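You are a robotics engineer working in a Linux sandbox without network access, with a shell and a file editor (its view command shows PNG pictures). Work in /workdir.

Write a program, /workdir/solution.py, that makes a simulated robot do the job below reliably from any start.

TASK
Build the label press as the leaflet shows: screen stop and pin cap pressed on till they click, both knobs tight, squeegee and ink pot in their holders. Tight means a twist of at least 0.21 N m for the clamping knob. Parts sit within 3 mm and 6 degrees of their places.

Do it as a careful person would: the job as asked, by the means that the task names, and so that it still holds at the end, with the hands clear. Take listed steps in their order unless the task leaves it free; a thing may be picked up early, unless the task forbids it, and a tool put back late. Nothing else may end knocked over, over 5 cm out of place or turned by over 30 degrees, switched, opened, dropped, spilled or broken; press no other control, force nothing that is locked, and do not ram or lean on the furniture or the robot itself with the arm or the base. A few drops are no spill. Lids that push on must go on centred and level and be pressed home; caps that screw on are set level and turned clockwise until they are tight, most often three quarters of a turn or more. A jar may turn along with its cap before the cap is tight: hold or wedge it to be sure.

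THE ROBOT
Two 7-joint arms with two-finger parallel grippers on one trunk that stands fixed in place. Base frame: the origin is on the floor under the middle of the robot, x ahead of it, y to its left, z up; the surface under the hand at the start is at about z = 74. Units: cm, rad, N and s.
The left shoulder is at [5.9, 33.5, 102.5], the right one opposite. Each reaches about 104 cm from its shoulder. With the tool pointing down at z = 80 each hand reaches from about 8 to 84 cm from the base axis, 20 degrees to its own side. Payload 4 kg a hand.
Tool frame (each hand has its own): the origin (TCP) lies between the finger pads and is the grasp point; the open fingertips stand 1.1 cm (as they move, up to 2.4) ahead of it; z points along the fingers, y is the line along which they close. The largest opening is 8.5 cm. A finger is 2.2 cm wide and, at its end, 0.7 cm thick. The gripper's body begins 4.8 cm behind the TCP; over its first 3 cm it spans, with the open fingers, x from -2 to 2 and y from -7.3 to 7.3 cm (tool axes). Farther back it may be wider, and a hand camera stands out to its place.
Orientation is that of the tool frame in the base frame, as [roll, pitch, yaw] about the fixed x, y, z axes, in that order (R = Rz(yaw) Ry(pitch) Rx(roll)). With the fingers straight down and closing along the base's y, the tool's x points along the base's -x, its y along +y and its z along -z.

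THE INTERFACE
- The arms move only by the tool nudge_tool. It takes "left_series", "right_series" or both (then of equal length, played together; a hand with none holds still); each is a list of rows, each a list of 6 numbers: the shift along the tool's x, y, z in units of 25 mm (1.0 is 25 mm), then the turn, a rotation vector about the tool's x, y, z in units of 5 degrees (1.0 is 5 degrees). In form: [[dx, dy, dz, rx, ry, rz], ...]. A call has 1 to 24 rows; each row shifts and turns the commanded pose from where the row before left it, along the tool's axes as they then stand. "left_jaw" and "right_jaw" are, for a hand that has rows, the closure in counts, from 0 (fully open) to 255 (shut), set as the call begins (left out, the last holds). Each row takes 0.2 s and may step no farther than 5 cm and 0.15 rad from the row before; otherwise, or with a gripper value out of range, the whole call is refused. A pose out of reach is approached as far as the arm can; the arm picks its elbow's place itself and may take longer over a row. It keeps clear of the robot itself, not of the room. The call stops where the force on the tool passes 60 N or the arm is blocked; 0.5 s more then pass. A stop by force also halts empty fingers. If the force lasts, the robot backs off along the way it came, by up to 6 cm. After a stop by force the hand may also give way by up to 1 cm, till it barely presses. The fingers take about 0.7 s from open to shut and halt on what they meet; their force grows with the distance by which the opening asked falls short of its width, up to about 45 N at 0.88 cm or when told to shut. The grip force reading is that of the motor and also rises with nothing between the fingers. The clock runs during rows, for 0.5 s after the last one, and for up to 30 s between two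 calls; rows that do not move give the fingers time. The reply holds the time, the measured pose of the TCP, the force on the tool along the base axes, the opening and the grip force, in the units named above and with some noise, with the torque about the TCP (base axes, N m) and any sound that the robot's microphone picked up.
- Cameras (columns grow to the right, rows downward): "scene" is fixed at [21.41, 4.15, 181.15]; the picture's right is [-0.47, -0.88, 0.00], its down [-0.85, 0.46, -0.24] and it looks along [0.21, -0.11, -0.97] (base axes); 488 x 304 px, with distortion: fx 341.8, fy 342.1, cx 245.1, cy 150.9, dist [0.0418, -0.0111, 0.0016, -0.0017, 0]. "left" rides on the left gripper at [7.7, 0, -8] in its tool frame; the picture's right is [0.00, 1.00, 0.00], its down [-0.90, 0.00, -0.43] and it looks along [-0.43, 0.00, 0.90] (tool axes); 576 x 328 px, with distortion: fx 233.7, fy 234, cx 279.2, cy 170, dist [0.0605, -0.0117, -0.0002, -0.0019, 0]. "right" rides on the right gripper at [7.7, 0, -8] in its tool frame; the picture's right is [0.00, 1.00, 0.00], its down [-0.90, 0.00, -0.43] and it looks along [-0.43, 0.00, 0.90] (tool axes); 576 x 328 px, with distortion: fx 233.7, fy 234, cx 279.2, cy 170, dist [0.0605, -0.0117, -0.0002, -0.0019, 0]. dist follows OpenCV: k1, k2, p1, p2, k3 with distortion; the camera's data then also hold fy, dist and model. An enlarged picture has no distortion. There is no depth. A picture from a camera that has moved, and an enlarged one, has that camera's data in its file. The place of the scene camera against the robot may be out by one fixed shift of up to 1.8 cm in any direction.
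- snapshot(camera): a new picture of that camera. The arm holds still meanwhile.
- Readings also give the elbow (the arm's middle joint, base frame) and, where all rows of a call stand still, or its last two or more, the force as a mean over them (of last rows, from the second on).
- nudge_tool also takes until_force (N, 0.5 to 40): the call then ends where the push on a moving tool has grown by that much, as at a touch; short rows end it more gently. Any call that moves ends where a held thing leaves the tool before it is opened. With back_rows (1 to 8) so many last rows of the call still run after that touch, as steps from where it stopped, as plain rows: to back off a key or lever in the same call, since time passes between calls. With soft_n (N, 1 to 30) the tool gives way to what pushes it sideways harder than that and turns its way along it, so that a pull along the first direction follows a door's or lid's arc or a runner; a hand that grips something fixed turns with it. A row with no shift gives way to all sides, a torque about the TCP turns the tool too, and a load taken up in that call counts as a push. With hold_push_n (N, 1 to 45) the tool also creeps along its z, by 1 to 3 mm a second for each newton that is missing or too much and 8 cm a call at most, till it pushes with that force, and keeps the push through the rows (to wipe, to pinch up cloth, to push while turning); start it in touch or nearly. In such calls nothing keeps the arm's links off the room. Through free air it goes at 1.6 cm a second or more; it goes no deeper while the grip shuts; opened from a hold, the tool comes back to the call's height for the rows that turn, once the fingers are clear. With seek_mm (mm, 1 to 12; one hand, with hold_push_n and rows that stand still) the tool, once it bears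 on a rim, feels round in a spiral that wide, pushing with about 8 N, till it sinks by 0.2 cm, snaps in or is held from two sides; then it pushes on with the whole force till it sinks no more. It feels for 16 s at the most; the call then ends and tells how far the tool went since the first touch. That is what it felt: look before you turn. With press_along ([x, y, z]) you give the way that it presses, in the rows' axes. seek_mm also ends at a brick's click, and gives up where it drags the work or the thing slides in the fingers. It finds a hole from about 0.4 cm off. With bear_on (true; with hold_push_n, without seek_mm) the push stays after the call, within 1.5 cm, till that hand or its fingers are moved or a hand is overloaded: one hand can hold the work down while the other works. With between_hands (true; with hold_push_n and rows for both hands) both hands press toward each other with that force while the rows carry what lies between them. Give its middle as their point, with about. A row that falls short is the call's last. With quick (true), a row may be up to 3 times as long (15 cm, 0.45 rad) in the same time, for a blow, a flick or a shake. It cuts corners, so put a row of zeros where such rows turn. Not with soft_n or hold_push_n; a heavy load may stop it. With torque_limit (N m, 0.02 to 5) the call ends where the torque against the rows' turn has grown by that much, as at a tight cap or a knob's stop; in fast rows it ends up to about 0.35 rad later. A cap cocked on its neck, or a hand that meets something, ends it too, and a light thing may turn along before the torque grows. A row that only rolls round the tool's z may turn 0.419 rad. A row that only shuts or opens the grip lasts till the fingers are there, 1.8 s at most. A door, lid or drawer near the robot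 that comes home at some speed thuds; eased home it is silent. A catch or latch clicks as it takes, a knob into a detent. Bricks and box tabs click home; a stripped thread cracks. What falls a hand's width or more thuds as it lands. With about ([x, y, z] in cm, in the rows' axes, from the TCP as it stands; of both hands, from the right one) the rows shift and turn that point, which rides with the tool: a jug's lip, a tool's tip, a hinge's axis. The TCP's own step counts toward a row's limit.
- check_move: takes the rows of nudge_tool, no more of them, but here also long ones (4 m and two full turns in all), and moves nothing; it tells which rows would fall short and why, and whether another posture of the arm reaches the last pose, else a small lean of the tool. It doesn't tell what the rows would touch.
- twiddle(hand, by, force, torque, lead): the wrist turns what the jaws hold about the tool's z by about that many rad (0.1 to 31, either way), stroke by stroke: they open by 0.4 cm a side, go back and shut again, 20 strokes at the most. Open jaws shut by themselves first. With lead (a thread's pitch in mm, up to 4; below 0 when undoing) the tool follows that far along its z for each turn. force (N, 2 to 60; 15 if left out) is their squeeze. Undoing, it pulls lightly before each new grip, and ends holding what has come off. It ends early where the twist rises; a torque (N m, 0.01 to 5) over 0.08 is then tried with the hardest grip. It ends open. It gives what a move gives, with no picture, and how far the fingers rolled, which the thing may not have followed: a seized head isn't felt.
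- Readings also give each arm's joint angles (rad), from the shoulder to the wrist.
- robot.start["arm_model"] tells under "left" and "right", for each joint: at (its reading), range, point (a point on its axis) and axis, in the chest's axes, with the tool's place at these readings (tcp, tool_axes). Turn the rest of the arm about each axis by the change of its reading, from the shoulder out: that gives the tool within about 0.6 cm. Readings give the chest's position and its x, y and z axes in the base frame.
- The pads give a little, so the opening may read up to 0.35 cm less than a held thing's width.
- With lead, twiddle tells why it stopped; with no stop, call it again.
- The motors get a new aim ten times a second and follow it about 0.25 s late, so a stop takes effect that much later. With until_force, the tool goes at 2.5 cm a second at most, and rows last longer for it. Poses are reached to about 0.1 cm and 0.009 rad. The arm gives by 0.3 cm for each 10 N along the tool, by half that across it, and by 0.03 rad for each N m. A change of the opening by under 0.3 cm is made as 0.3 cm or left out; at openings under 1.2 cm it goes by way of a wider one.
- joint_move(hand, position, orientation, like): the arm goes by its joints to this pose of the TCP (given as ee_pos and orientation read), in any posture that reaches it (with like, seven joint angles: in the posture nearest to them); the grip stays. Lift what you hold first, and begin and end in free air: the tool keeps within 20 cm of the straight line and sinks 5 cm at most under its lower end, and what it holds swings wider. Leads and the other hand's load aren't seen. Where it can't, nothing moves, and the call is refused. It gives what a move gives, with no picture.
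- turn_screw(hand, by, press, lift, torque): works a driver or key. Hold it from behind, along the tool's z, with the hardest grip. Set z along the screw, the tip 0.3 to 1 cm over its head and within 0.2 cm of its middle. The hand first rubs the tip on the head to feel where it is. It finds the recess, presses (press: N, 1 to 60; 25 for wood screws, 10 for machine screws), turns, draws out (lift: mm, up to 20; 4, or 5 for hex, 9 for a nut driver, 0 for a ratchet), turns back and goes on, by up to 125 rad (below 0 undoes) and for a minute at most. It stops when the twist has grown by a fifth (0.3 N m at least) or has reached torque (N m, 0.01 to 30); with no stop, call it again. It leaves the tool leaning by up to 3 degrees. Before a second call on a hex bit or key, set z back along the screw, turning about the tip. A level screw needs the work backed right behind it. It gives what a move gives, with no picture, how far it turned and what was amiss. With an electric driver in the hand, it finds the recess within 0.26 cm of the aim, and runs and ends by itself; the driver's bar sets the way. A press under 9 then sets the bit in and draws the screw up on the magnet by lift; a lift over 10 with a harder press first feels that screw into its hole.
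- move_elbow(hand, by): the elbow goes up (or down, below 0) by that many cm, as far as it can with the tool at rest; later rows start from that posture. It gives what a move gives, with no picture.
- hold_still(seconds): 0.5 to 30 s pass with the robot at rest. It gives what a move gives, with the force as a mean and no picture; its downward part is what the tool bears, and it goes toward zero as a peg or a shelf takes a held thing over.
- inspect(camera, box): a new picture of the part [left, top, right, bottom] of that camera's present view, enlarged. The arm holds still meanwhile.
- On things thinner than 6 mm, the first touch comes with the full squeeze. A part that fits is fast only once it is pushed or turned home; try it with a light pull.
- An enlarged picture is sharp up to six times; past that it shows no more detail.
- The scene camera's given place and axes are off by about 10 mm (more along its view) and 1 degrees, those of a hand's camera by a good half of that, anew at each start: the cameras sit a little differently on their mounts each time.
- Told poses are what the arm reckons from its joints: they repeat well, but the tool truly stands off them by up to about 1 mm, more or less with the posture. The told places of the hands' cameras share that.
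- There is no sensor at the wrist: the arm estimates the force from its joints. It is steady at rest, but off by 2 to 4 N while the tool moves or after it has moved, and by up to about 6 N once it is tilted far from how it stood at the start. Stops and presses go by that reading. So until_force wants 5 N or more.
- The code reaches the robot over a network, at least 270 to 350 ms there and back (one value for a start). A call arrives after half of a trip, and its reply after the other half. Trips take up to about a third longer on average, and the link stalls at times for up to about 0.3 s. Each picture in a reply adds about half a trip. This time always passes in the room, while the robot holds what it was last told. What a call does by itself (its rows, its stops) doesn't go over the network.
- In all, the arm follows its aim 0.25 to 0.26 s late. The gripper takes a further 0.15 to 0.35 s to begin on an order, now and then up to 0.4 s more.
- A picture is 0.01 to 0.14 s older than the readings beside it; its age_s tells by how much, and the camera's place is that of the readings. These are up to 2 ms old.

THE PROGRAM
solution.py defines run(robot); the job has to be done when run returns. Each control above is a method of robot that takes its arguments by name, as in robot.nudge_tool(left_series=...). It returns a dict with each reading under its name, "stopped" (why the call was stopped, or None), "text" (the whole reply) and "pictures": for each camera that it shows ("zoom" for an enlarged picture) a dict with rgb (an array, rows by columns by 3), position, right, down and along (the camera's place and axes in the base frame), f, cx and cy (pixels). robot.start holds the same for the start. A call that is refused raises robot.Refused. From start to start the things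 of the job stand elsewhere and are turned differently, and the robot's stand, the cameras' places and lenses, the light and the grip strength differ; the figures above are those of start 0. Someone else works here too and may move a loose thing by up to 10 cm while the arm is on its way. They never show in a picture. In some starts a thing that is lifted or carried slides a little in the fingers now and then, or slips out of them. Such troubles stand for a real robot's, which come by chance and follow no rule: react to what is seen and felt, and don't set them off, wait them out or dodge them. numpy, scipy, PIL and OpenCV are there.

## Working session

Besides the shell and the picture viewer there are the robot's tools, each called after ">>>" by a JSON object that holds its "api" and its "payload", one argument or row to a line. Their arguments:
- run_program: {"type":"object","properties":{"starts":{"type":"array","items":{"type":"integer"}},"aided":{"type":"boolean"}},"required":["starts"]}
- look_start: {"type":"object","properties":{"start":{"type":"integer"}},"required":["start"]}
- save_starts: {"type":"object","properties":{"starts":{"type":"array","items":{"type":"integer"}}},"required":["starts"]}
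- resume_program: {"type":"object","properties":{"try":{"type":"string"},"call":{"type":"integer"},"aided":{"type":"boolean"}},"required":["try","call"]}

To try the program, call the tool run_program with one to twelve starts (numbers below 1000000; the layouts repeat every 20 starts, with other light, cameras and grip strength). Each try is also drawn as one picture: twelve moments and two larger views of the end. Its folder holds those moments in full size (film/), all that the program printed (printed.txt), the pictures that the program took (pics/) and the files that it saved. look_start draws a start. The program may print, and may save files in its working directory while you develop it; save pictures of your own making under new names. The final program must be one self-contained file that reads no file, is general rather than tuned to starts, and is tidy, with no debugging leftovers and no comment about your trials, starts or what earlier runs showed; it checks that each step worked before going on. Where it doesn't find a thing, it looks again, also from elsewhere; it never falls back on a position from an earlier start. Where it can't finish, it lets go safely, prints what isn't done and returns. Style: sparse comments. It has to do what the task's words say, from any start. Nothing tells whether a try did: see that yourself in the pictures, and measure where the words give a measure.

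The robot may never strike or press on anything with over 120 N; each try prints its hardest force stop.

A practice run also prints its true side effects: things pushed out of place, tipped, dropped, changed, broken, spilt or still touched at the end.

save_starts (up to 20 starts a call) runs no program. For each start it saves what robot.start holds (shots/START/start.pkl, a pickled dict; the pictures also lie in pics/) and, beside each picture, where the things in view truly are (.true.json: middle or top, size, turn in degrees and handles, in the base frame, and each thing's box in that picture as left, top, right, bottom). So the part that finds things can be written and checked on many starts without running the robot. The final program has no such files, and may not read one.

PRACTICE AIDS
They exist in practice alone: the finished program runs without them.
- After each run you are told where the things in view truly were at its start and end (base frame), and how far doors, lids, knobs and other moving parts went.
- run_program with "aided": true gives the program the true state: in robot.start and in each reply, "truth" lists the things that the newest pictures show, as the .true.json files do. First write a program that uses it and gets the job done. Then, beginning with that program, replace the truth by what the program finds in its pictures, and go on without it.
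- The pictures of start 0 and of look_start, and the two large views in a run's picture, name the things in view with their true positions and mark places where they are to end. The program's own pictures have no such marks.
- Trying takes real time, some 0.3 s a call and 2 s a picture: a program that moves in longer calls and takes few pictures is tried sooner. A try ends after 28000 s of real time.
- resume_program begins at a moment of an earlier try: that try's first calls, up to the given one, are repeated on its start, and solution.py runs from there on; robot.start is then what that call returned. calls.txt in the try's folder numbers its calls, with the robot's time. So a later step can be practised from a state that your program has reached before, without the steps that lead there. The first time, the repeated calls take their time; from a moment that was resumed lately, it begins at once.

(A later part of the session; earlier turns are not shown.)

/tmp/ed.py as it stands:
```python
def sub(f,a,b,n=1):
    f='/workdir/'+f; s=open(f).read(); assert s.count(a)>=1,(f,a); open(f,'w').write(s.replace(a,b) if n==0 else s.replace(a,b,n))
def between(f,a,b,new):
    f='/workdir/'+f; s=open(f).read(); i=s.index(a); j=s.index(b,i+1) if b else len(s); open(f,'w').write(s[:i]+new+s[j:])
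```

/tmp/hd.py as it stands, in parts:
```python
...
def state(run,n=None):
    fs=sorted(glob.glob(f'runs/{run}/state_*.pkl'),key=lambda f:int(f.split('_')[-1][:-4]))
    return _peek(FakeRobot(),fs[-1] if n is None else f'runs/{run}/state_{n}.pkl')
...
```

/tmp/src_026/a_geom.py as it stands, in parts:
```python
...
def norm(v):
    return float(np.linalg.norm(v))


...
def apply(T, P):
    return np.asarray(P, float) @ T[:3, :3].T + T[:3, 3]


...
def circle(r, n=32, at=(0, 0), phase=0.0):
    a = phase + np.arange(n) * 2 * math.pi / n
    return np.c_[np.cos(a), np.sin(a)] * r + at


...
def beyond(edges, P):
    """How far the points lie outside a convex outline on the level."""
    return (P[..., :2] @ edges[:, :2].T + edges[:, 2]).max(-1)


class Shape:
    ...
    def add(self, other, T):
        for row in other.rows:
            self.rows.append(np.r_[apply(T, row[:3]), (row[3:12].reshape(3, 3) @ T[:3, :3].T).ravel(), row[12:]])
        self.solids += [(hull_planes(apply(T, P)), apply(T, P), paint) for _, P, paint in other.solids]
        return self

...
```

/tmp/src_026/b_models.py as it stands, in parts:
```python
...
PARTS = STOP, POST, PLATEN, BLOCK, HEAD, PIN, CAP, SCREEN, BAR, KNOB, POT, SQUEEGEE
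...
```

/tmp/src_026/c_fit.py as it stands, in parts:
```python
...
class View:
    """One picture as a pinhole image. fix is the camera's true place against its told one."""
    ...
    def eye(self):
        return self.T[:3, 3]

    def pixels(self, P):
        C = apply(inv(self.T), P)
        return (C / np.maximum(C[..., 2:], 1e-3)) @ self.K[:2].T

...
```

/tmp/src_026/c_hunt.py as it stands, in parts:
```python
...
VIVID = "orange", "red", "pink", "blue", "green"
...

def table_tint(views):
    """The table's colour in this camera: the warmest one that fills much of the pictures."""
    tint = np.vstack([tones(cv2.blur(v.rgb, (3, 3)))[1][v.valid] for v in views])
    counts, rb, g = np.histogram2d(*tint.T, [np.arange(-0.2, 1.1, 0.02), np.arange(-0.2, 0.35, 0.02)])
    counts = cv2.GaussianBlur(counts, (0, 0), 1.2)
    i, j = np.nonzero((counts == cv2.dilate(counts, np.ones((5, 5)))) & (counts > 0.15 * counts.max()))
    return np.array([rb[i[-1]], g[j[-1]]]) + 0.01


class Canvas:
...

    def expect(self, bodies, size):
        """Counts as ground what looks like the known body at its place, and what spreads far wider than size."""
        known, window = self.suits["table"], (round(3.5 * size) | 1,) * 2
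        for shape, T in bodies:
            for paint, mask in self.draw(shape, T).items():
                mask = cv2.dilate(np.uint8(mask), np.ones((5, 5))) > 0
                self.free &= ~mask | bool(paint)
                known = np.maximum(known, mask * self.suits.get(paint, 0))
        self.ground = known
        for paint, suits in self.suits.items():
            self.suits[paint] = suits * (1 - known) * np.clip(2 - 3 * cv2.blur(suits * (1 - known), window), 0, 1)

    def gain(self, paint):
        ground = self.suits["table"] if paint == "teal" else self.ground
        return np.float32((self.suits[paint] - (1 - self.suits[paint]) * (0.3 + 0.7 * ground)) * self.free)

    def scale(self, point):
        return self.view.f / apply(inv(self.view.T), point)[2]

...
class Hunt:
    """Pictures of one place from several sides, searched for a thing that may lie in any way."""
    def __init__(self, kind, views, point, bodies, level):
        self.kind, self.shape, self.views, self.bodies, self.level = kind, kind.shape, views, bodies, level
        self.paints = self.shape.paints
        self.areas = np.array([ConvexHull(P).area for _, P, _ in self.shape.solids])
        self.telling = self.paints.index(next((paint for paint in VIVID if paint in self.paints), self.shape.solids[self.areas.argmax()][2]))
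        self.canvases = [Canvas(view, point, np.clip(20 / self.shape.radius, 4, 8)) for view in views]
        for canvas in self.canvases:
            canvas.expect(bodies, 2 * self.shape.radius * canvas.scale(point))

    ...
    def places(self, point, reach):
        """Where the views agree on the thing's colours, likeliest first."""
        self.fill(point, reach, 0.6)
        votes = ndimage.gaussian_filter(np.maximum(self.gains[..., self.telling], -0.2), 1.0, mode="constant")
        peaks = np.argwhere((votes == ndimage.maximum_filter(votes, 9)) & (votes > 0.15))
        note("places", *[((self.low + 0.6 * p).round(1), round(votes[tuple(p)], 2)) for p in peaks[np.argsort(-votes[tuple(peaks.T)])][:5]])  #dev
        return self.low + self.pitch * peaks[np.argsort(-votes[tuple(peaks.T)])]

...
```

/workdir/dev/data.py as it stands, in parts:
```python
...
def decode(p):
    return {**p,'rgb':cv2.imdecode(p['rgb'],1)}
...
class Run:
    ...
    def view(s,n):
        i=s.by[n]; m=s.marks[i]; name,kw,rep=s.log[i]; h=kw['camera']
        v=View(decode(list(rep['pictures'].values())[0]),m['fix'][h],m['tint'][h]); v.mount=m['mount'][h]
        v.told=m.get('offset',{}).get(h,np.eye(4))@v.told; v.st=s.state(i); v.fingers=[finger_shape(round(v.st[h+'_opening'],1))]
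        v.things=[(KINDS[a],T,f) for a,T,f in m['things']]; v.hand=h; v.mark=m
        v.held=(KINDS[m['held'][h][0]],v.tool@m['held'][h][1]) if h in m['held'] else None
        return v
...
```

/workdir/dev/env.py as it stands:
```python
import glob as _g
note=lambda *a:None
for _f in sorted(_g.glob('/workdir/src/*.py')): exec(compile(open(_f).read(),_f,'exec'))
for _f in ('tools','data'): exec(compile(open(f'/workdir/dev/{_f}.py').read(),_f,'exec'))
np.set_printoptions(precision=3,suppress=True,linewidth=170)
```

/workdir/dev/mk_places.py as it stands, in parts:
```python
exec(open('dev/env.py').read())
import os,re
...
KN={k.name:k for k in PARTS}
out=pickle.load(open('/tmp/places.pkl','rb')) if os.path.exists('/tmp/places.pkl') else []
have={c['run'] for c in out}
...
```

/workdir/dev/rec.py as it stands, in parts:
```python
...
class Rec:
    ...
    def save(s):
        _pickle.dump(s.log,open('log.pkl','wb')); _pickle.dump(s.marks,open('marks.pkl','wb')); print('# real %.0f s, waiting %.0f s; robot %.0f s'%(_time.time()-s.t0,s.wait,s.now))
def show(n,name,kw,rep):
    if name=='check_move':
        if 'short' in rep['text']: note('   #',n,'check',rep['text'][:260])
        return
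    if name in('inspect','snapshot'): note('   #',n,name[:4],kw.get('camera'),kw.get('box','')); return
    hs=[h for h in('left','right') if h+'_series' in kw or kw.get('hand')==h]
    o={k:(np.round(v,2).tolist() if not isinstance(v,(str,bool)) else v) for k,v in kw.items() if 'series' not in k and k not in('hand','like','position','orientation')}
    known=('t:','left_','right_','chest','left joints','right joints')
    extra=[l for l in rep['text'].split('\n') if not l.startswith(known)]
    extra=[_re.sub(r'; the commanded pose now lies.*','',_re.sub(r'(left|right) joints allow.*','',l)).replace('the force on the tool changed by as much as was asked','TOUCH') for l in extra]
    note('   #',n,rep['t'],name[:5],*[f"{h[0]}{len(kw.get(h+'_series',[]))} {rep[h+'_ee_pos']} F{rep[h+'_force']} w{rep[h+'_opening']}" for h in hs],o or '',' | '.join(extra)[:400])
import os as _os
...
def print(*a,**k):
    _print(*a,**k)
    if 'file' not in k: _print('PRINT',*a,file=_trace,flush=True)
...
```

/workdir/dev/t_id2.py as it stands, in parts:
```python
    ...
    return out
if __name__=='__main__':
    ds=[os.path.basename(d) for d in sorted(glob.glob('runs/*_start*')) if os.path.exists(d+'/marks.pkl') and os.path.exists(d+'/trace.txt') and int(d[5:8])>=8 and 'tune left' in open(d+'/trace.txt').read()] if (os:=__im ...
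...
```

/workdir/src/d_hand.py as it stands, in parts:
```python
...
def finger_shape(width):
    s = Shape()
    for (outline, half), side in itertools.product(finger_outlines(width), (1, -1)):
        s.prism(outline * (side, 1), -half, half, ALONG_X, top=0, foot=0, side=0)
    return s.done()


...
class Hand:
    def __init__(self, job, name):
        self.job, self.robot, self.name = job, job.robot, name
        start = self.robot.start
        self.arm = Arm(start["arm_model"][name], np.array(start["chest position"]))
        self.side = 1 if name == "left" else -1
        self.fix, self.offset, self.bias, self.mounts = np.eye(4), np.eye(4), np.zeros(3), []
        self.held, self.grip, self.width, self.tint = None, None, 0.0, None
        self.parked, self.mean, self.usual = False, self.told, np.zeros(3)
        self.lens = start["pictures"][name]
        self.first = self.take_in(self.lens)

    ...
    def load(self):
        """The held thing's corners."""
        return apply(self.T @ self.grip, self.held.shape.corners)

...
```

```bash
cd /workdir && cat > dev/t_places.py <<'EOF'
exec(open('dev/env.py').read())
import os,re
from multiprocessing import Pool
KN={k.name:k for k in PARTS}
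C=pickle.load(open('/tmp/places.pkl','rb'))
if not os.path.exists('/tmp/places_v.pkl') or len(pickle.load(open('/tmp/places_v.pkl','rb')))!=len(C):
    V=[];R=None
    for c in C:
        if R is None or not R.d.endswith(c['run']): R=Run(c['run'])
        V.append([(R.log[R.by[n]][1],{k:v for k,v in R.log[R.by[n]][2].items() if k=='pictures'},R.marks[R.by[n]],{k:v for k,v in R.state(R.by[n]).items() if 'opening' in k}) for n in c['ns']])
    pickle.dump(V,open('/tmp/places_v.pkl','wb'))
V=pickle.load(open('/tmp/places_v.pkl','rb'))
def mkview(kw,rep,m,st):
    h=kw['camera']; v=View(decode(list(rep['pictures'].values())[0]),m['fix'][h],m['tint'][h]); v.mount=m['mount'][h]
    v.told=m.get('offset',{}).get(h,np.eye(4))@v.told; v.fingers=[finger_shape(round(st[h+'_opening'],1))]; v.mark=m
    return v
def case(i):
    c=C[i]; vs=[mkview(*a) for a in V[i]]; m=vs[-1].mark
    bodies=[(KINDS[a].shape,T) for a,T,f in m['things'] if not(a==c['kind'] and c['true'] is not None and norm(apply(T,KINDS[a].shape.mid)-c['true'])<2)]
    return c,vs,bodies,m
def one(i):
    c,vs,bodies,m=case(i)
    if c['true'] is None or c['true'][2]<70: return None
    global note
    rows=[]; note=lambda *a: rows.append(a)
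    k=KN[c['kind']]; t=time.time()
    P=Hunt(k,vs,c['spot'],bodies,m['level']).places(c['spot'],24)
    P=[p for p in P if beyond(m['top'],p)<1 or (p[0]<22 and abs(p[1])<45)]
    rank=next((j for j,p in enumerate(P) if norm(p-c['true'])<k.shape.radius+1),None)
    return rank,'%3d %s %s %s rank %s of %d | %s %.1fs'%(i,c['run'][9:],c['kind'],c['true'],rank,len(P),' '.join('%s%.2f'%(p.round().astype(int),v) for p,v in rows[-1][1:4]),time.time()-t)
if __name__=='__main__':
    seen=set(); todo=[]
    for i,c in enumerate(C):
        key=(c['run'],c['kind'],tuple((c['spot']/6).round()))
        if key not in seen: seen.add(key); todo.append(i)
    res=[r for r in Pool(2).map(one,todo) if r]
    for r in res: print(re.sub(' +',' ',r[1]))
    print([r[0] for r in res])
EOF
OMP_NUM_THREADS=1 python3 dev/t_places.py
```

```text
 1 113 platen [52.9 4.3 75. ] rank None of 8 | [70 37 82]0.55 [30 -8 79]0.49 [63 36 83]0.41 1.4s
 5 132 hinge pin [51.4 13.4 76.4] rank None of 0 | 1.3s
 10 132 hinge pin [51.4 13.4 76.4] rank None of 0 | 1.4s
 20 140 screen stop [ 51.9 -16. 75.7] rank 0 of 10 | [ 52 -16 76]0.62 [38 8 85]0.26 [37 1 85]0.21 1.6s
 21 141 platen post [ 46.9 -19.5 81.2] rank 0 of 1 | [ 47 -20 83]0.94 1.6s
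 22 141 clamp bar [ 36.9 -14.5 82. ] rank 0 of 1 | [ 39 -14 82]0.83 1.3s
 23 142 platen [ 66.4 -15.5 76.9] rank 0 of 2 | [ 65 -18 75]0.34 [ 66 -11 74]0.20 1.1s
 24 142 platen [ 66.4 -15.5 76.9] rank None of 0 | 1.3s
 27 142 platen [ 66.4 -15.5 76.9] rank 0 of 1 | [ 65 -18 75]0.18 1.3s
 42 143 hinge block [ 46.9 -19.7 82.9] rank 0 of 1 | [ 47 -20 82]0.80 1.5s
 52 145 hinge pin [ 35.1 -32.5 75.5] rank 0 of 1 | [ 34 -25 76]0.23 1.3s
 53 145 hinge pin [ 35.1 -32.5 75.5] rank 0 of 1 | [ 34 -26 77]0.31 1.3s
 61 146 screen stop [12.3 1.8 74.9] rank None of 6 | [21 -6 76]0.64 [16 3 76]0.42 [16 18 78]0.41 1.6s
 64 146 screen stop [12.2 1.8 74.9] rank None of 5 | [22 -5 79]0.50 [25 38 74]0.39 [17 26 78]0.33 1.6s
 68 146 screen stop [12.1 1.8 74.9] rank 4 of 9 | [22 -9 76]0.98 [ 21 -10 85]0.44 [21 -2 85]0.31 1.7s
 69 146 screen stop [12.1 1.8 74.9] rank None of 6 | [22 -9 75]0.95 [16 4 78]0.35 [17 8 78]0.35 1.7s
 70 146 screen stop [12.1 1.8 74.9] rank 1 of 5 | [ 23 -10 75]0.68 [13 2 76]0.38 [16 -7 76]0.38 1.7s
 73 148 hinge block [ 45.9 -12. 78.4] rank 0 of 1 | [ 46 -12 78]0.85 1.4s
 74 148 clamp bar [ 44.3 -26. 81.5] rank 0 of 1 | [ 44 -25 82]0.63 1.3s
 75 148 clamp bar [ 44.3 -26. 81.5] rank 0 of 2 | [ 44 -28 82]0.75 [ 45 -24 82]0.66 1.3s
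 80 149 press head [ 34.3 -15. 77.9] rank 0 of 5 | [ 37 -15 77]0.94 [ 16 -15 75]0.67 [ 16 -26 76]0.60 1.3s
 82 150 hinge pin [ 43.5 -22.3 75.1] rank None of 0 | 1.3s
 83 150 hinge pin [ 43.5 -22.3 75.1] rank None of 0 | 1.3s
 89 205 screen stop [25.3 5.2 77. ] rank None of 6 | [16 4 76]0.27 [17 22 74]0.21 [16 -4 76]0.18 1.6s
 91 205 screen stop [25.3 5.2 77. ] rank None of 5 | [17 2 76]0.30 [17 21 78]0.28 [17 25 78]0.27 1.6s
 94 205 screen stop [25.3 5.2 77. ] rank None of 4 | [ 18 -21 78]0.23 [ 17 -18 74]0.23 [17 4 77]0.22 1.6s
 95 208 platen [32.1 -7.7 76. ] rank 0 of 2 | [31 -8 78]1.00 [ 16 -34 84]0.27 1.2s
 96 209 platen post [ 29.8 -16.4 76.2] rank 0 of 5 | [ 30 -16 77]0.96 [ 17 -13 76]0.31 [18 4 79]0.26 1.6s
 97 213 screen stop [50. 3.9 77. ] rank None of 5 | [ 27 -15 75]0.46 [27 19 76]0.39 [27 8 75]0.38 1.5s
[None, None, None, 0, 0, 0, 0, None, 0, 0, 0, 0, None, None, 4, None, 1, 0, 0, 0, 0, None, None, None, None, None, 0, 0, None]
```

```bash
cd /workdir && cat > /tmp/pv.py <<'EOF'
import sys
src=open('dev/t_places.py').read().split("if __name__")[0]; exec(src)
ims=[]
for i in map(int,sys.argv[1:]):
    c,vs,bodies,m=case(i); k=KN[c['kind']]
    H=Hunt(k,vs,c['spot'],bodies,m['level'])
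    for cv in H.canvases[:2]:
        uv=cv.view.pixels(c['true']).astype(int); g=cv.gain(H.paints[H.telling])
        a=cv.view.rgb[:,:,::-1].copy(); b=cv2.cvtColor(np.uint8(np.clip(g*127+128,0,255)),cv2.COLOR_GRAY2BGR)
        for im in(a,b):
            cv2.circle(im,tuple(map(int,uv)),30,(0,0,255),1); ims.append(cv2.resize(im,(470,268)))
save('a.png',ims,4)
EOF
OMP_NUM_THREADS=1 python3 /tmp/pv.py 97 89 61 82
```

```text
(no output)
```

View /workdir/view/a.png

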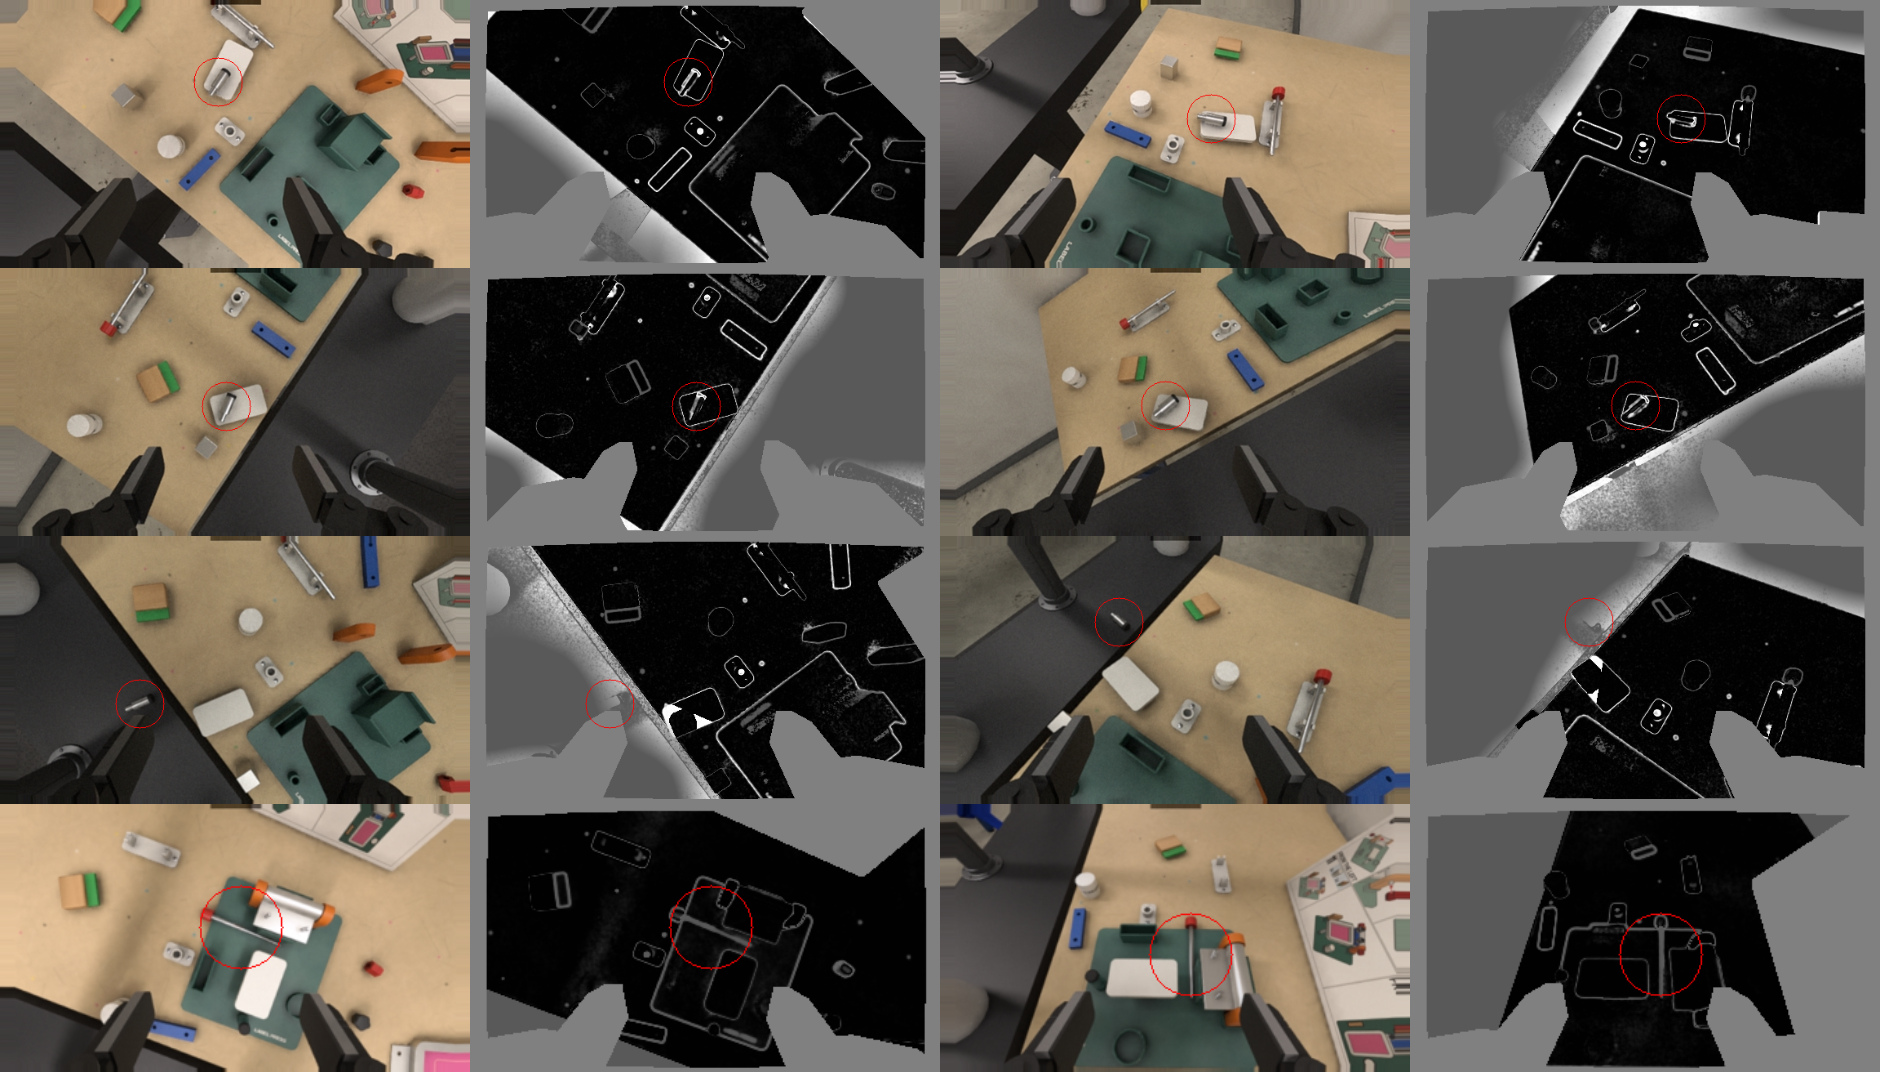

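```bash
cd /workdir && cat > /tmp/e2.py <<'EOF'
exec(open('/tmp/ed.py').read())
f='src/c_hunt.py'
sub(f,'''    def expect(self, bodies, size):
        """Counts as ground what looks like the known body at its place, and what spreads far wider than size."""
        known, window = self.suits["table"], (round(3.5 * size) | 1,) * 2
''','''    def expect(self, bodies, paints, size):
        """Counts as ground what looks like the known body at its place, and what runs on far longer than size."""
        known = self.suits["table"]
''')
sub(f,'''        for paint, suits in self.suits.items():
            self.suits[paint] = suits * (1 - known) * np.clip(2 - 3 * cv2.blur(suits * (1 - known), window), 0, 1)
''','''        for paint in paints:
            suits = self.suits[paint] * (1 - known)
            self.suits[paint] = suits * np.clip(1 - streaks(suits, round(size)) / 0.7, 0, 1)
''')
sub(f,'''def table_tint(views):''','''def streaks(image, half):
    """What is left of the image where only straight runs of twice this length count."""
    image, runs = cv2.morphologyEx(cv2.blur(image, (3, 3)), cv2.MORPH_CLOSE, np.ones((3, 3))), []
    for end in np.int32(circle(half, 32)[:16].round()):
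        line = cv2.line(np.zeros((2 * half + 1,) * 2, np.uint8), (half - end).tolist(), (half + end).tolist(), 1)
        runs.append(cv2.morphologyEx(image, cv2.MORPH_OPEN, line & line[::-1, ::-1]))
    return cv2.dilate(np.max(runs, 0), np.ones((5, 5)))


def table_tint(views):''')
sub(f,'''canvas.expect(bodies, 2 * self.shape.radius * canvas.scale(point))''','''canvas.expect(bodies, self.paints, (2 * self.shape.radius + 2) * canvas.scale(point))''')
EOF
python3 /tmp/e2.py; OMP_NUM_THREADS=1 python3 dev/t_places.py;  OMP_NUM_THREADS=1 python3 /tmp/pv.py 97 89 61 23
```

```text
 1 113 platen [52.9 4.3 75. ] rank None of 0 | 1.6s
 5 132 hinge pin [51.4 13.4 76.4] rank None of 0 | 1.7s
 10 132 hinge pin [51.4 13.4 76.4] rank None of 0 | 1.7s
 20 140 screen stop [ 51.9 -16. 75.7] rank 0 of 1 | [ 52 -16 76]0.62 2.6s
 21 141 platen post [ 46.9 -19.5 81.2] rank 0 of 1 | [ 47 -20 83]0.94 2.2s
 22 141 clamp bar [ 36.9 -14.5 82. ] rank 0 of 1 | [ 39 -14 82]0.83 1.4s
 23 142 platen [ 66.4 -15.5 76.9] rank None of 0 | 1.2s
 24 142 platen [ 66.4 -15.5 76.9] rank None of 0 | 1.5s
 27 142 platen [ 66.4 -15.5 76.9] rank None of 0 | 1.4s
 42 143 hinge block [ 46.9 -19.7 82.9] rank 0 of 1 | [ 47 -20 82]0.80 1.5s
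 52 145 hinge pin [ 35.1 -32.5 75.5] rank 0 of 1 | [ 34 -25 76]0.23 1.7s
 53 145 hinge pin [ 35.1 -32.5 75.5] rank 0 of 1 | [ 34 -26 77]0.31 1.8s
 61 146 screen stop [12.3 1.8 74.9] rank None of 2 | [ 24 -11 76]0.36 [21 -6 76]0.26 2.6s
 64 146 screen stop [12.2 1.8 74.9] rank None of 0 | 2.6s
 68 146 screen stop [12.1 1.8 74.9] rank None of 1 | [21 -9 78]0.40 2.7s
 69 146 screen stop [12.1 1.8 74.9] rank None of 0 | 2.6s
 70 146 screen stop [12.1 1.8 74.9] rank None of 1 | [ 23 -10 75]0.64 2.6s
 73 148 hinge block [ 45.9 -12. 78.4] rank 0 of 1 | [ 46 -12 78]0.85 1.5s
 74 148 clamp bar [ 44.3 -26. 81.5] rank 0 of 1 | [ 44 -25 82]0.63 1.4s
 75 148 clamp bar [ 44.3 -26. 81.5] rank 0 of 2 | [ 44 -28 82]0.75 [ 45 -24 82]0.66 1.5s
 80 149 press head [ 34.3 -15. 77.9] rank 0 of 2 | [ 37 -15 77]0.94 [ 16 -14 78]0.18 1.5s
 82 150 hinge pin [ 43.5 -22.3 75.1] rank None of 0 | 1.7s
 83 150 hinge pin [ 43.5 -22.3 75.1] rank None of 0 | 1.8s
 89 205 screen stop [25.3 5.2 77. ] rank None of 0 | 2.5s
 91 205 screen stop [25.3 5.2 77. ] rank None of 0 | 2.5s
 94 205 screen stop [25.3 5.2 77. ] rank None of 0 | 2.6s
 95 208 platen [32.1 -7.7 76. ] rank 0 of 2 | [31 -8 78]1.00 [ 14 -35 84]0.23 1.4s
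 96 209 platen post [ 29.8 -16.4 76.2] rank 0 of 1 | [ 30 -16 77]0.96 2.3s
 97 213 screen stop [50. 3.9 77. ] rank None of 0 | 2.4s
[None, None, None, 0, 0, 0, None, None, None, 0, 0, 0, None, None, None, None, None, 0, 0, 0, 0, None, None, None, None, None, 0, 0, None]
```

View /workdir/view/a.png

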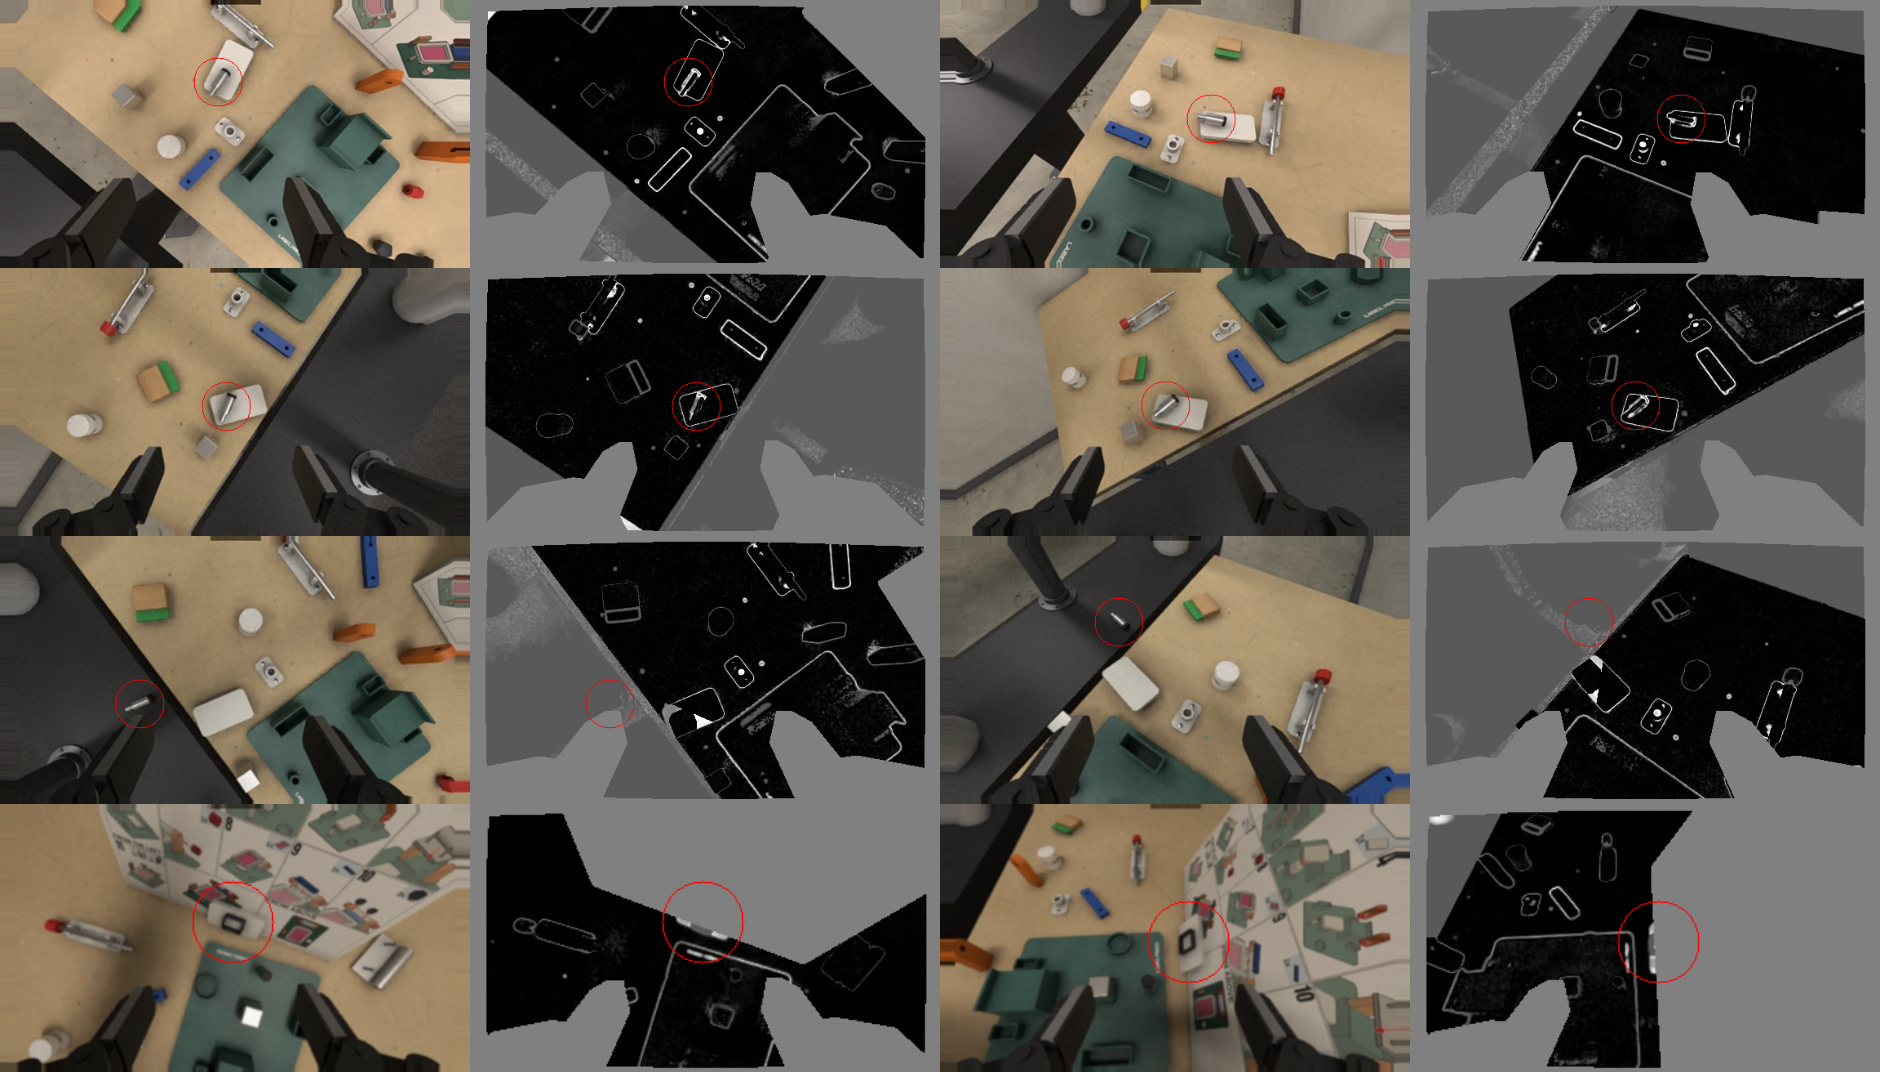

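```bash
cd /workdir && cat > /tmp/e3.py <<'EOF'
exec(open('/tmp/ed.py').read())
f='src/c_hunt.py'
sub(f,'streaks(suits, round(size))','streaks(suits * self.free, round(size))')
sub(f,'''        votes = ndimage.gaussian_filter(np.maximum(self.gains[..., self.telling], -0.2), 1.0, mode="constant")
        peaks = np.argwhere((votes == ndimage.maximum_filter(votes, 9)) & (votes > 0.15))
''','''        gains = self.gains[..., self.telling] if self.paints[self.telling] in VIVID else self.gains.max(-1)
        votes = ndimage.gaussian_filter(np.maximum(gains, 0), 1.0, mode="constant")
        peaks = np.argwhere((votes == ndimage.maximum_filter(votes, 9)) & (votes > 0.06))
''')
EOF
python3 /tmp/e3.py; OMP_NUM_THREADS=1 python3 dev/t_places.py
```

```text
 1 113 platen [52.9 4.3 75. ] rank 7 of 12 | [70 37 82]0.61 [59 37 84]0.55 [30 -8 79]0.50 1.6s
 5 132 hinge pin [51.4 13.4 76.4] rank None of 0 | 1.7s
 10 132 hinge pin [51.4 13.4 76.4] rank None of 0 | 1.7s
 20 140 screen stop [ 51.9 -16. 75.7] rank 0 of 9 | [ 52 -16 76]0.66 [ 37 -24 85]0.19 [50 1 76]0.14 2.6s
 21 141 platen post [ 46.9 -19.5 81.2] rank 0 of 11 | [ 47 -20 83]0.94 [ 68 -31 78]0.21 [36 2 76]0.15 2.3s
 22 141 clamp bar [ 36.9 -14.5 82. ] rank 0 of 2 | [ 39 -14 82]0.84 [ 45 -15 76]0.16 1.5s
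 23 142 platen [ 66.4 -15.5 76.9] rank 0 of 3 | [ 65 -15 76]0.47 [ 61 -15 76]0.12 [50 -5 74]0.07 1.3s
 24 142 platen [ 66.4 -15.5 76.9] rank 0 of 7 | [ 65 -16 75]0.23 [48 -6 74]0.09 [ 26 -45 83]0.07 1.6s
 27 142 platen [ 66.4 -15.5 76.9] rank 0 of 3 | [ 65 -15 75]0.28 [ 62 -18 84]0.13 [ 31 -15 84]0.12 1.5s
 42 143 hinge block [ 46.9 -19.7 82.9] rank 0 of 1 | [ 47 -20 82]0.81 1.5s
 52 145 hinge pin [ 35.1 -32.5 75.5] rank 0 of 1 | [ 34 -25 76]0.26 1.8s
 53 145 hinge pin [ 35.1 -32.5 75.5] rank 0 of 1 | [ 34 -26 77]0.33 1.7s
 61 146 screen stop [12.3 1.8 74.9] rank None of 8 | [21 -6 76]0.67 [ 24 -11 76]0.46 [26 -9 85]0.15 2.6s
 64 146 screen stop [12.2 1.8 74.9] rank None of 7 | [21 -5 78]0.57 [23 38 76]0.47 [35 -6 76]0.12 2.6s
 68 146 screen stop [12.1 1.8 74.9] rank None of 9 | [21 -9 76]0.98 [13 -7 82]0.16 [14 -7 75]0.15 2.6s
 69 146 screen stop [12.1 1.8 74.9] rank None of 10 | [21 -9 76]0.57 [ 21 -19 85]0.21 [30 22 85]0.15 2.6s
 70 146 screen stop [12.1 1.8 74.9] rank 12 of 13 | [ 23 -10 76]0.69 [ 9 -30 76]0.17 [ 14 -24 85]0.14 2.7s
 73 148 hinge block [ 45.9 -12. 78.4] rank 0 of 1 | [ 46 -12 78]0.85 1.5s
 74 148 clamp bar [ 44.3 -26. 81.5] rank 0 of 2 | [ 44 -25 82]0.66 [ 44 -28 82]0.63 1.5s
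 75 148 clamp bar [ 44.3 -26. 81.5] rank 0 of 2 | [ 44 -28 82]0.78 [ 45 -23 82]0.70 1.4s
 80 149 press head [ 34.3 -15. 77.9] rank 0 of 7 | [ 37 -15 77]0.94 [12 0 79]0.49 [ 16 -15 75]0.42 1.4s
 82 150 hinge pin [ 43.5 -22.3 75.1] rank None of 0 | 1.8s
 83 150 hinge pin [ 43.5 -22.3 75.1] rank None of 0 | 1.7s
 89 205 screen stop [25.3 5.2 77. ] rank 0 of 8 | [26 3 77]0.22 [41 27 85]0.21 [21 -9 74]0.14 2.6s
 91 205 screen stop [25.3 5.2 77. ] rank 2 of 11 | [21 38 76]0.14 [16 40 76]0.14 [26 6 77]0.14 2.6s
 94 205 screen stop [25.3 5.2 77. ] rank 0 of 12 | [26 3 78]0.37 [-3 16 85]0.14 [-3 21 84]0.13 2.5s
 95 208 platen [32.1 -7.7 76. ] rank 0 of 8 | [31 -8 78]1.00 [ 13 -13 76]0.56 [ 16 -27 75]0.48 1.4s
 96 209 platen post [ 29.8 -16.4 76.2] rank 0 of 5 | [ 30 -16 77]0.96 [ 17 -11 84]0.25 [35 -4 76]0.19 2.4s
 97 213 screen stop [50. 3.9 77. ] rank 1 of 11 | [ 24 -15 75]0.46 [21 12 84]0.23 [26 -1 76]0.22 2.5s
[7, None, None, 0, 0, 0, 0, 0, 0, 0, 0, 0, None, None, None, None, 12, 0, 0, 0, 0, None, None, 0, 2, 0, 0, 0, 1]
```

```bash
cd /workdir && sed -i 's/g=cv.gain(H.paints\[H.telling\])/g=np.max([cv.gain(p) for p in H.paints],0)/' /tmp/pv.py && OMP_NUM_THREADS=1 python3 /tmp/pv.py 61 68 97 1
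```

```text
(no output)
```

View /workdir/view/a.png

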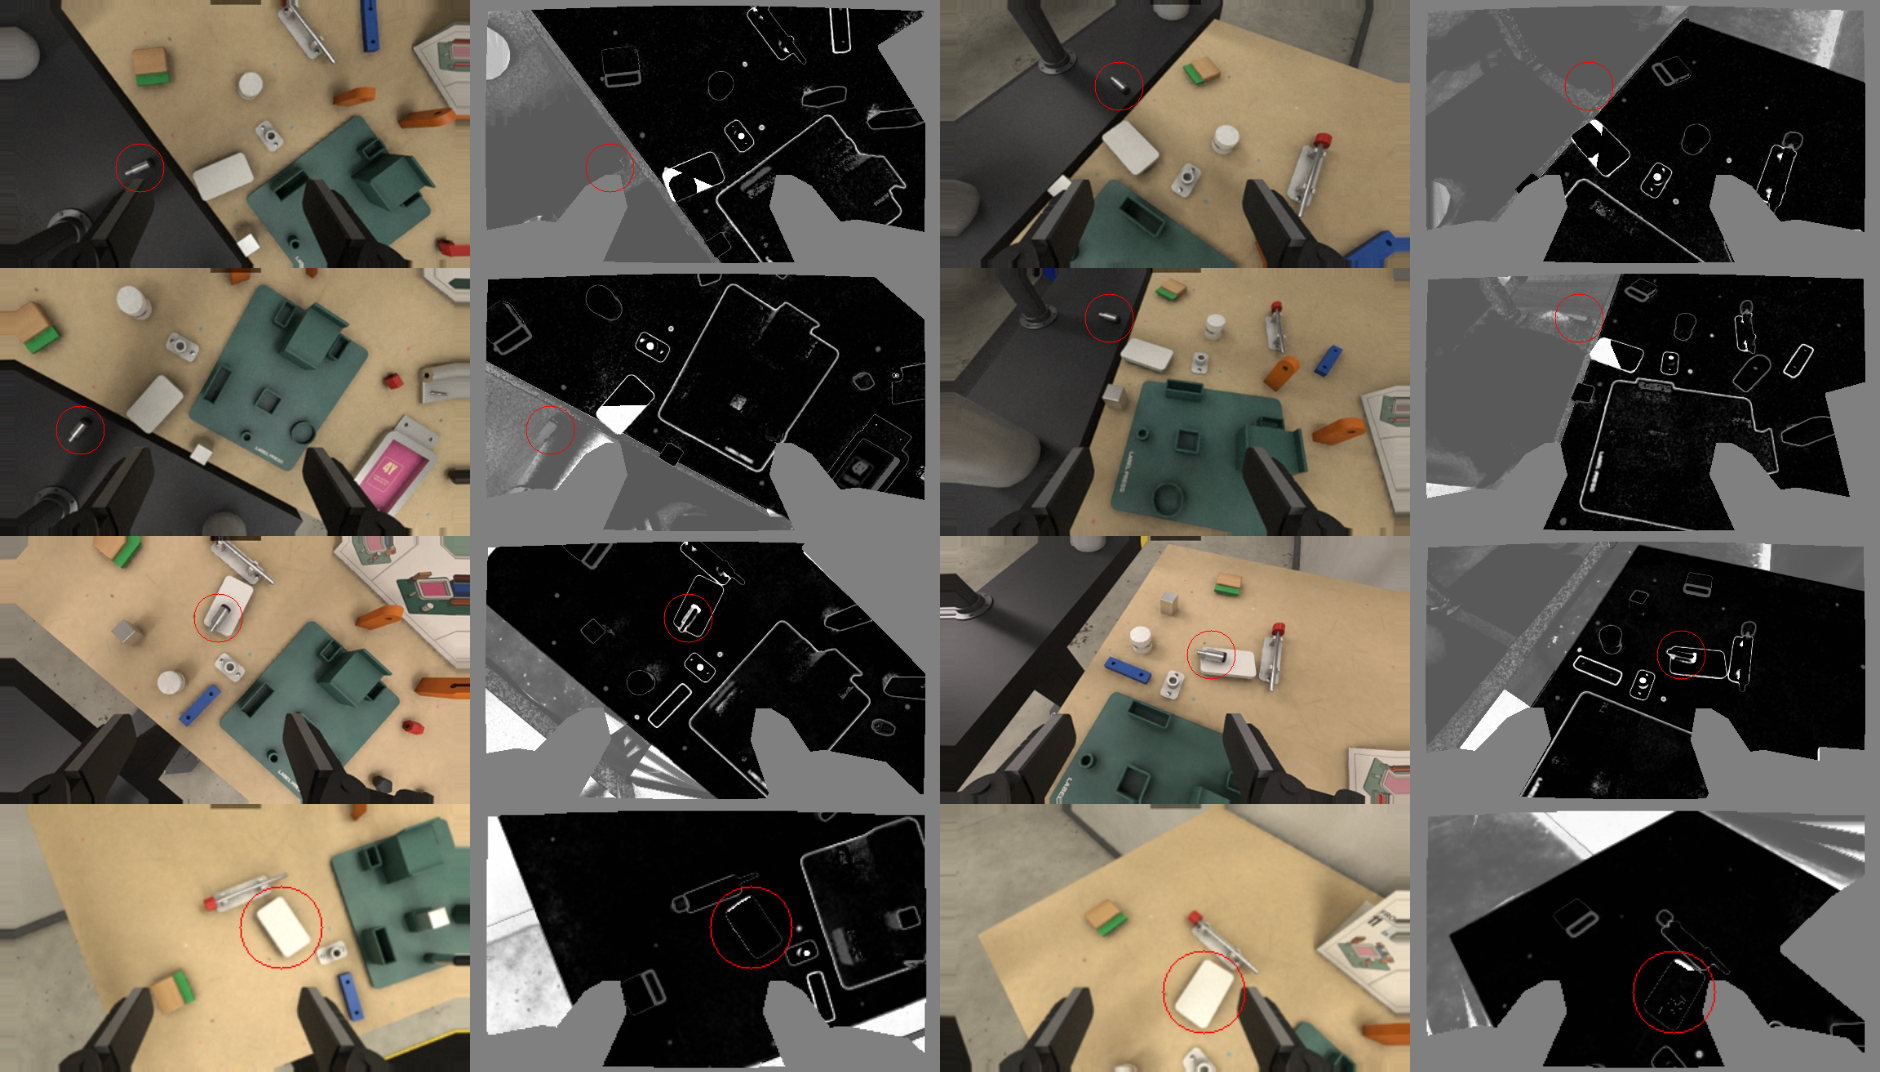

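```bash
cd /workdir && cat > /tmp/e4.py <<'EOF'
exec(open('/tmp/ed.py').read())
f='src/c_hunt.py'
sub(f,'streaks(suits * self.free, round(size))','streaks(suits * ~unpainted, round(size))')
sub(f,'''        known = self.suits["table"]
''','''        known, unpainted = self.suits["table"], np.zeros_like(self.free)
''')
sub(f,'''                self.free &= ~mask | bool(paint)
''','''                unpainted |= mask & (paint is None)
''')
sub(f,'''        self.ground = known
''','''        self.ground, self.free = known, self.free & ~unpainted
''')
sub(f,'''        self.paints = self.shape.paints
''','''        self.paints = self.shape.paints + ["white"] * ("steel" in self.shape.paints)  # steel glints
''')
EOF
python3 /tmp/e4.py; OMP_NUM_THREADS=1 python3 dev/t_places.py
```

```text
 1 113 platen [52.9 4.3 75. ] rank 0 of 5 | [58 7 75]0.12 [58 37 84]0.08 [37 2 81]0.07 1.6s
 5 132 hinge pin [51.4 13.4 76.4] rank None of 0 | 1.7s
 10 132 hinge pin [51.4 13.4 76.4] rank None of 0 | 1.8s
 20 140 screen stop [ 51.9 -16. 75.7] rank 0 of 8 | [ 52 -16 76]0.66 [50 1 76]0.14 [ 64 -20 76]0.14 2.9s
 21 141 platen post [ 46.9 -19.5 81.2] rank 0 of 10 | [ 47 -20 83]0.95 [ 68 -31 78]0.18 [36 2 76]0.15 2.6s
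 22 141 clamp bar [ 36.9 -14.5 82. ] rank 0 of 2 | [ 39 -14 82]0.84 [ 45 -15 76]0.16 1.5s
 23 142 platen [ 66.4 -15.5 76.9] rank 0 of 2 | [ 65 -15 76]0.47 [ 61 -15 76]0.12 1.2s
 24 142 platen [ 66.4 -15.5 76.9] rank 0 of 3 | [ 65 -16 75]0.23 [48 -6 74]0.09 [ 36 -19 75]0.07 1.6s
 27 142 platen [ 66.4 -15.5 76.9] rank 0 of 2 | [ 65 -15 75]0.28 [ 62 -18 84]0.13 1.5s
 42 143 hinge block [ 46.9 -19.7 82.9] rank 0 of 1 | [ 47 -20 82]0.81 1.5s
 52 145 hinge pin [ 35.1 -32.5 75.5] rank 0 of 1 | [ 34 -25 76]0.26 1.7s
 53 145 hinge pin [ 35.1 -32.5 75.5] rank 0 of 1 | [ 34 -26 77]0.33 1.7s
 61 146 screen stop [12.3 1.8 74.9] rank 2 of 10 | [21 -6 76]0.67 [ 24 -11 76]0.47 [12 2 76]0.39 2.9s
 64 146 screen stop [12.2 1.8 74.9] rank 1 of 8 | [22 -5 78]0.62 [12 2 75]0.34 [35 -6 76]0.12 3.0s
 68 146 screen stop [12.1 1.8 74.9] rank 1 of 9 | [21 -9 76]0.99 [12 2 75]0.24 [35 -8 77]0.13 3.0s
 69 146 screen stop [12.1 1.8 74.9] rank 1 of 11 | [21 -8 76]0.99 [12 2 76]0.41 [ 21 -19 85]0.22 3.0s
 70 146 screen stop [12.1 1.8 74.9] rank 1 of 11 | [ 23 -10 75]0.70 [12 2 76]0.41 [ 1 -4 82]0.14 3.0s
 73 148 hinge block [ 45.9 -12. 78.4] rank 0 of 1 | [ 46 -12 78]0.85 1.5s
 74 148 clamp bar [ 44.3 -26. 81.5] rank 0 of 2 | [ 44 -25 82]0.66 [ 44 -28 82]0.63 1.4s
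 75 148 clamp bar [ 44.3 -26. 81.5] rank 0 of 2 | [ 44 -28 82]0.78 [ 45 -23 82]0.70 1.5s
 80 149 press head [ 34.3 -15. 77.9] rank 0 of 7 | [ 37 -15 77]0.94 [ 17 -13 80]0.19 [ 16 -14 78]0.19 1.5s
 82 150 hinge pin [ 43.5 -22.3 75.1] rank None of 0 | 1.8s
 83 150 hinge pin [ 43.5 -22.3 75.1] rank None of 0 | 1.8s
 89 205 screen stop [25.3 5.2 77. ] rank 0 of 10 | [26 3 77]0.22 [21 -9 74]0.14 [ 2 7 81]0.12 3.0s
 91 205 screen stop [25.3 5.2 77. ] rank 0 of 6 | [26 6 77]0.14 [50 -4 76]0.14 [26 4 77]0.12 3.0s
 94 205 screen stop [25.3 5.2 77. ] rank 1 of 14 | [ 5 -6 85]0.39 [26 3 78]0.37 [-1 3 82]0.33 3.0s
 95 208 platen [32.1 -7.7 76. ] rank 0 of 3 | [31 -8 78]1.00 [ 14 -35 84]0.25 [ 25 -30 75]0.07 1.5s
 96 209 platen post [ 29.8 -16.4 76.2] rank 0 of 6 | [ 30 -16 77]0.97 [35 -4 76]0.19 [ 26 -25 75]0.12 2.7s
 97 213 screen stop [50. 3.9 77. ] rank 0 of 13 | [52 4 77]0.22 [45 -3 76]0.17 [20 15 85]0.16 2.9s
[0, None, None, 0, 0, 0, 0, 0, 0, 0, 0, 0, 2, 1, 1, 1, 1, 0, 0, 0, 0, None, None, 0, 0, 1, 0, 0, 0]
```

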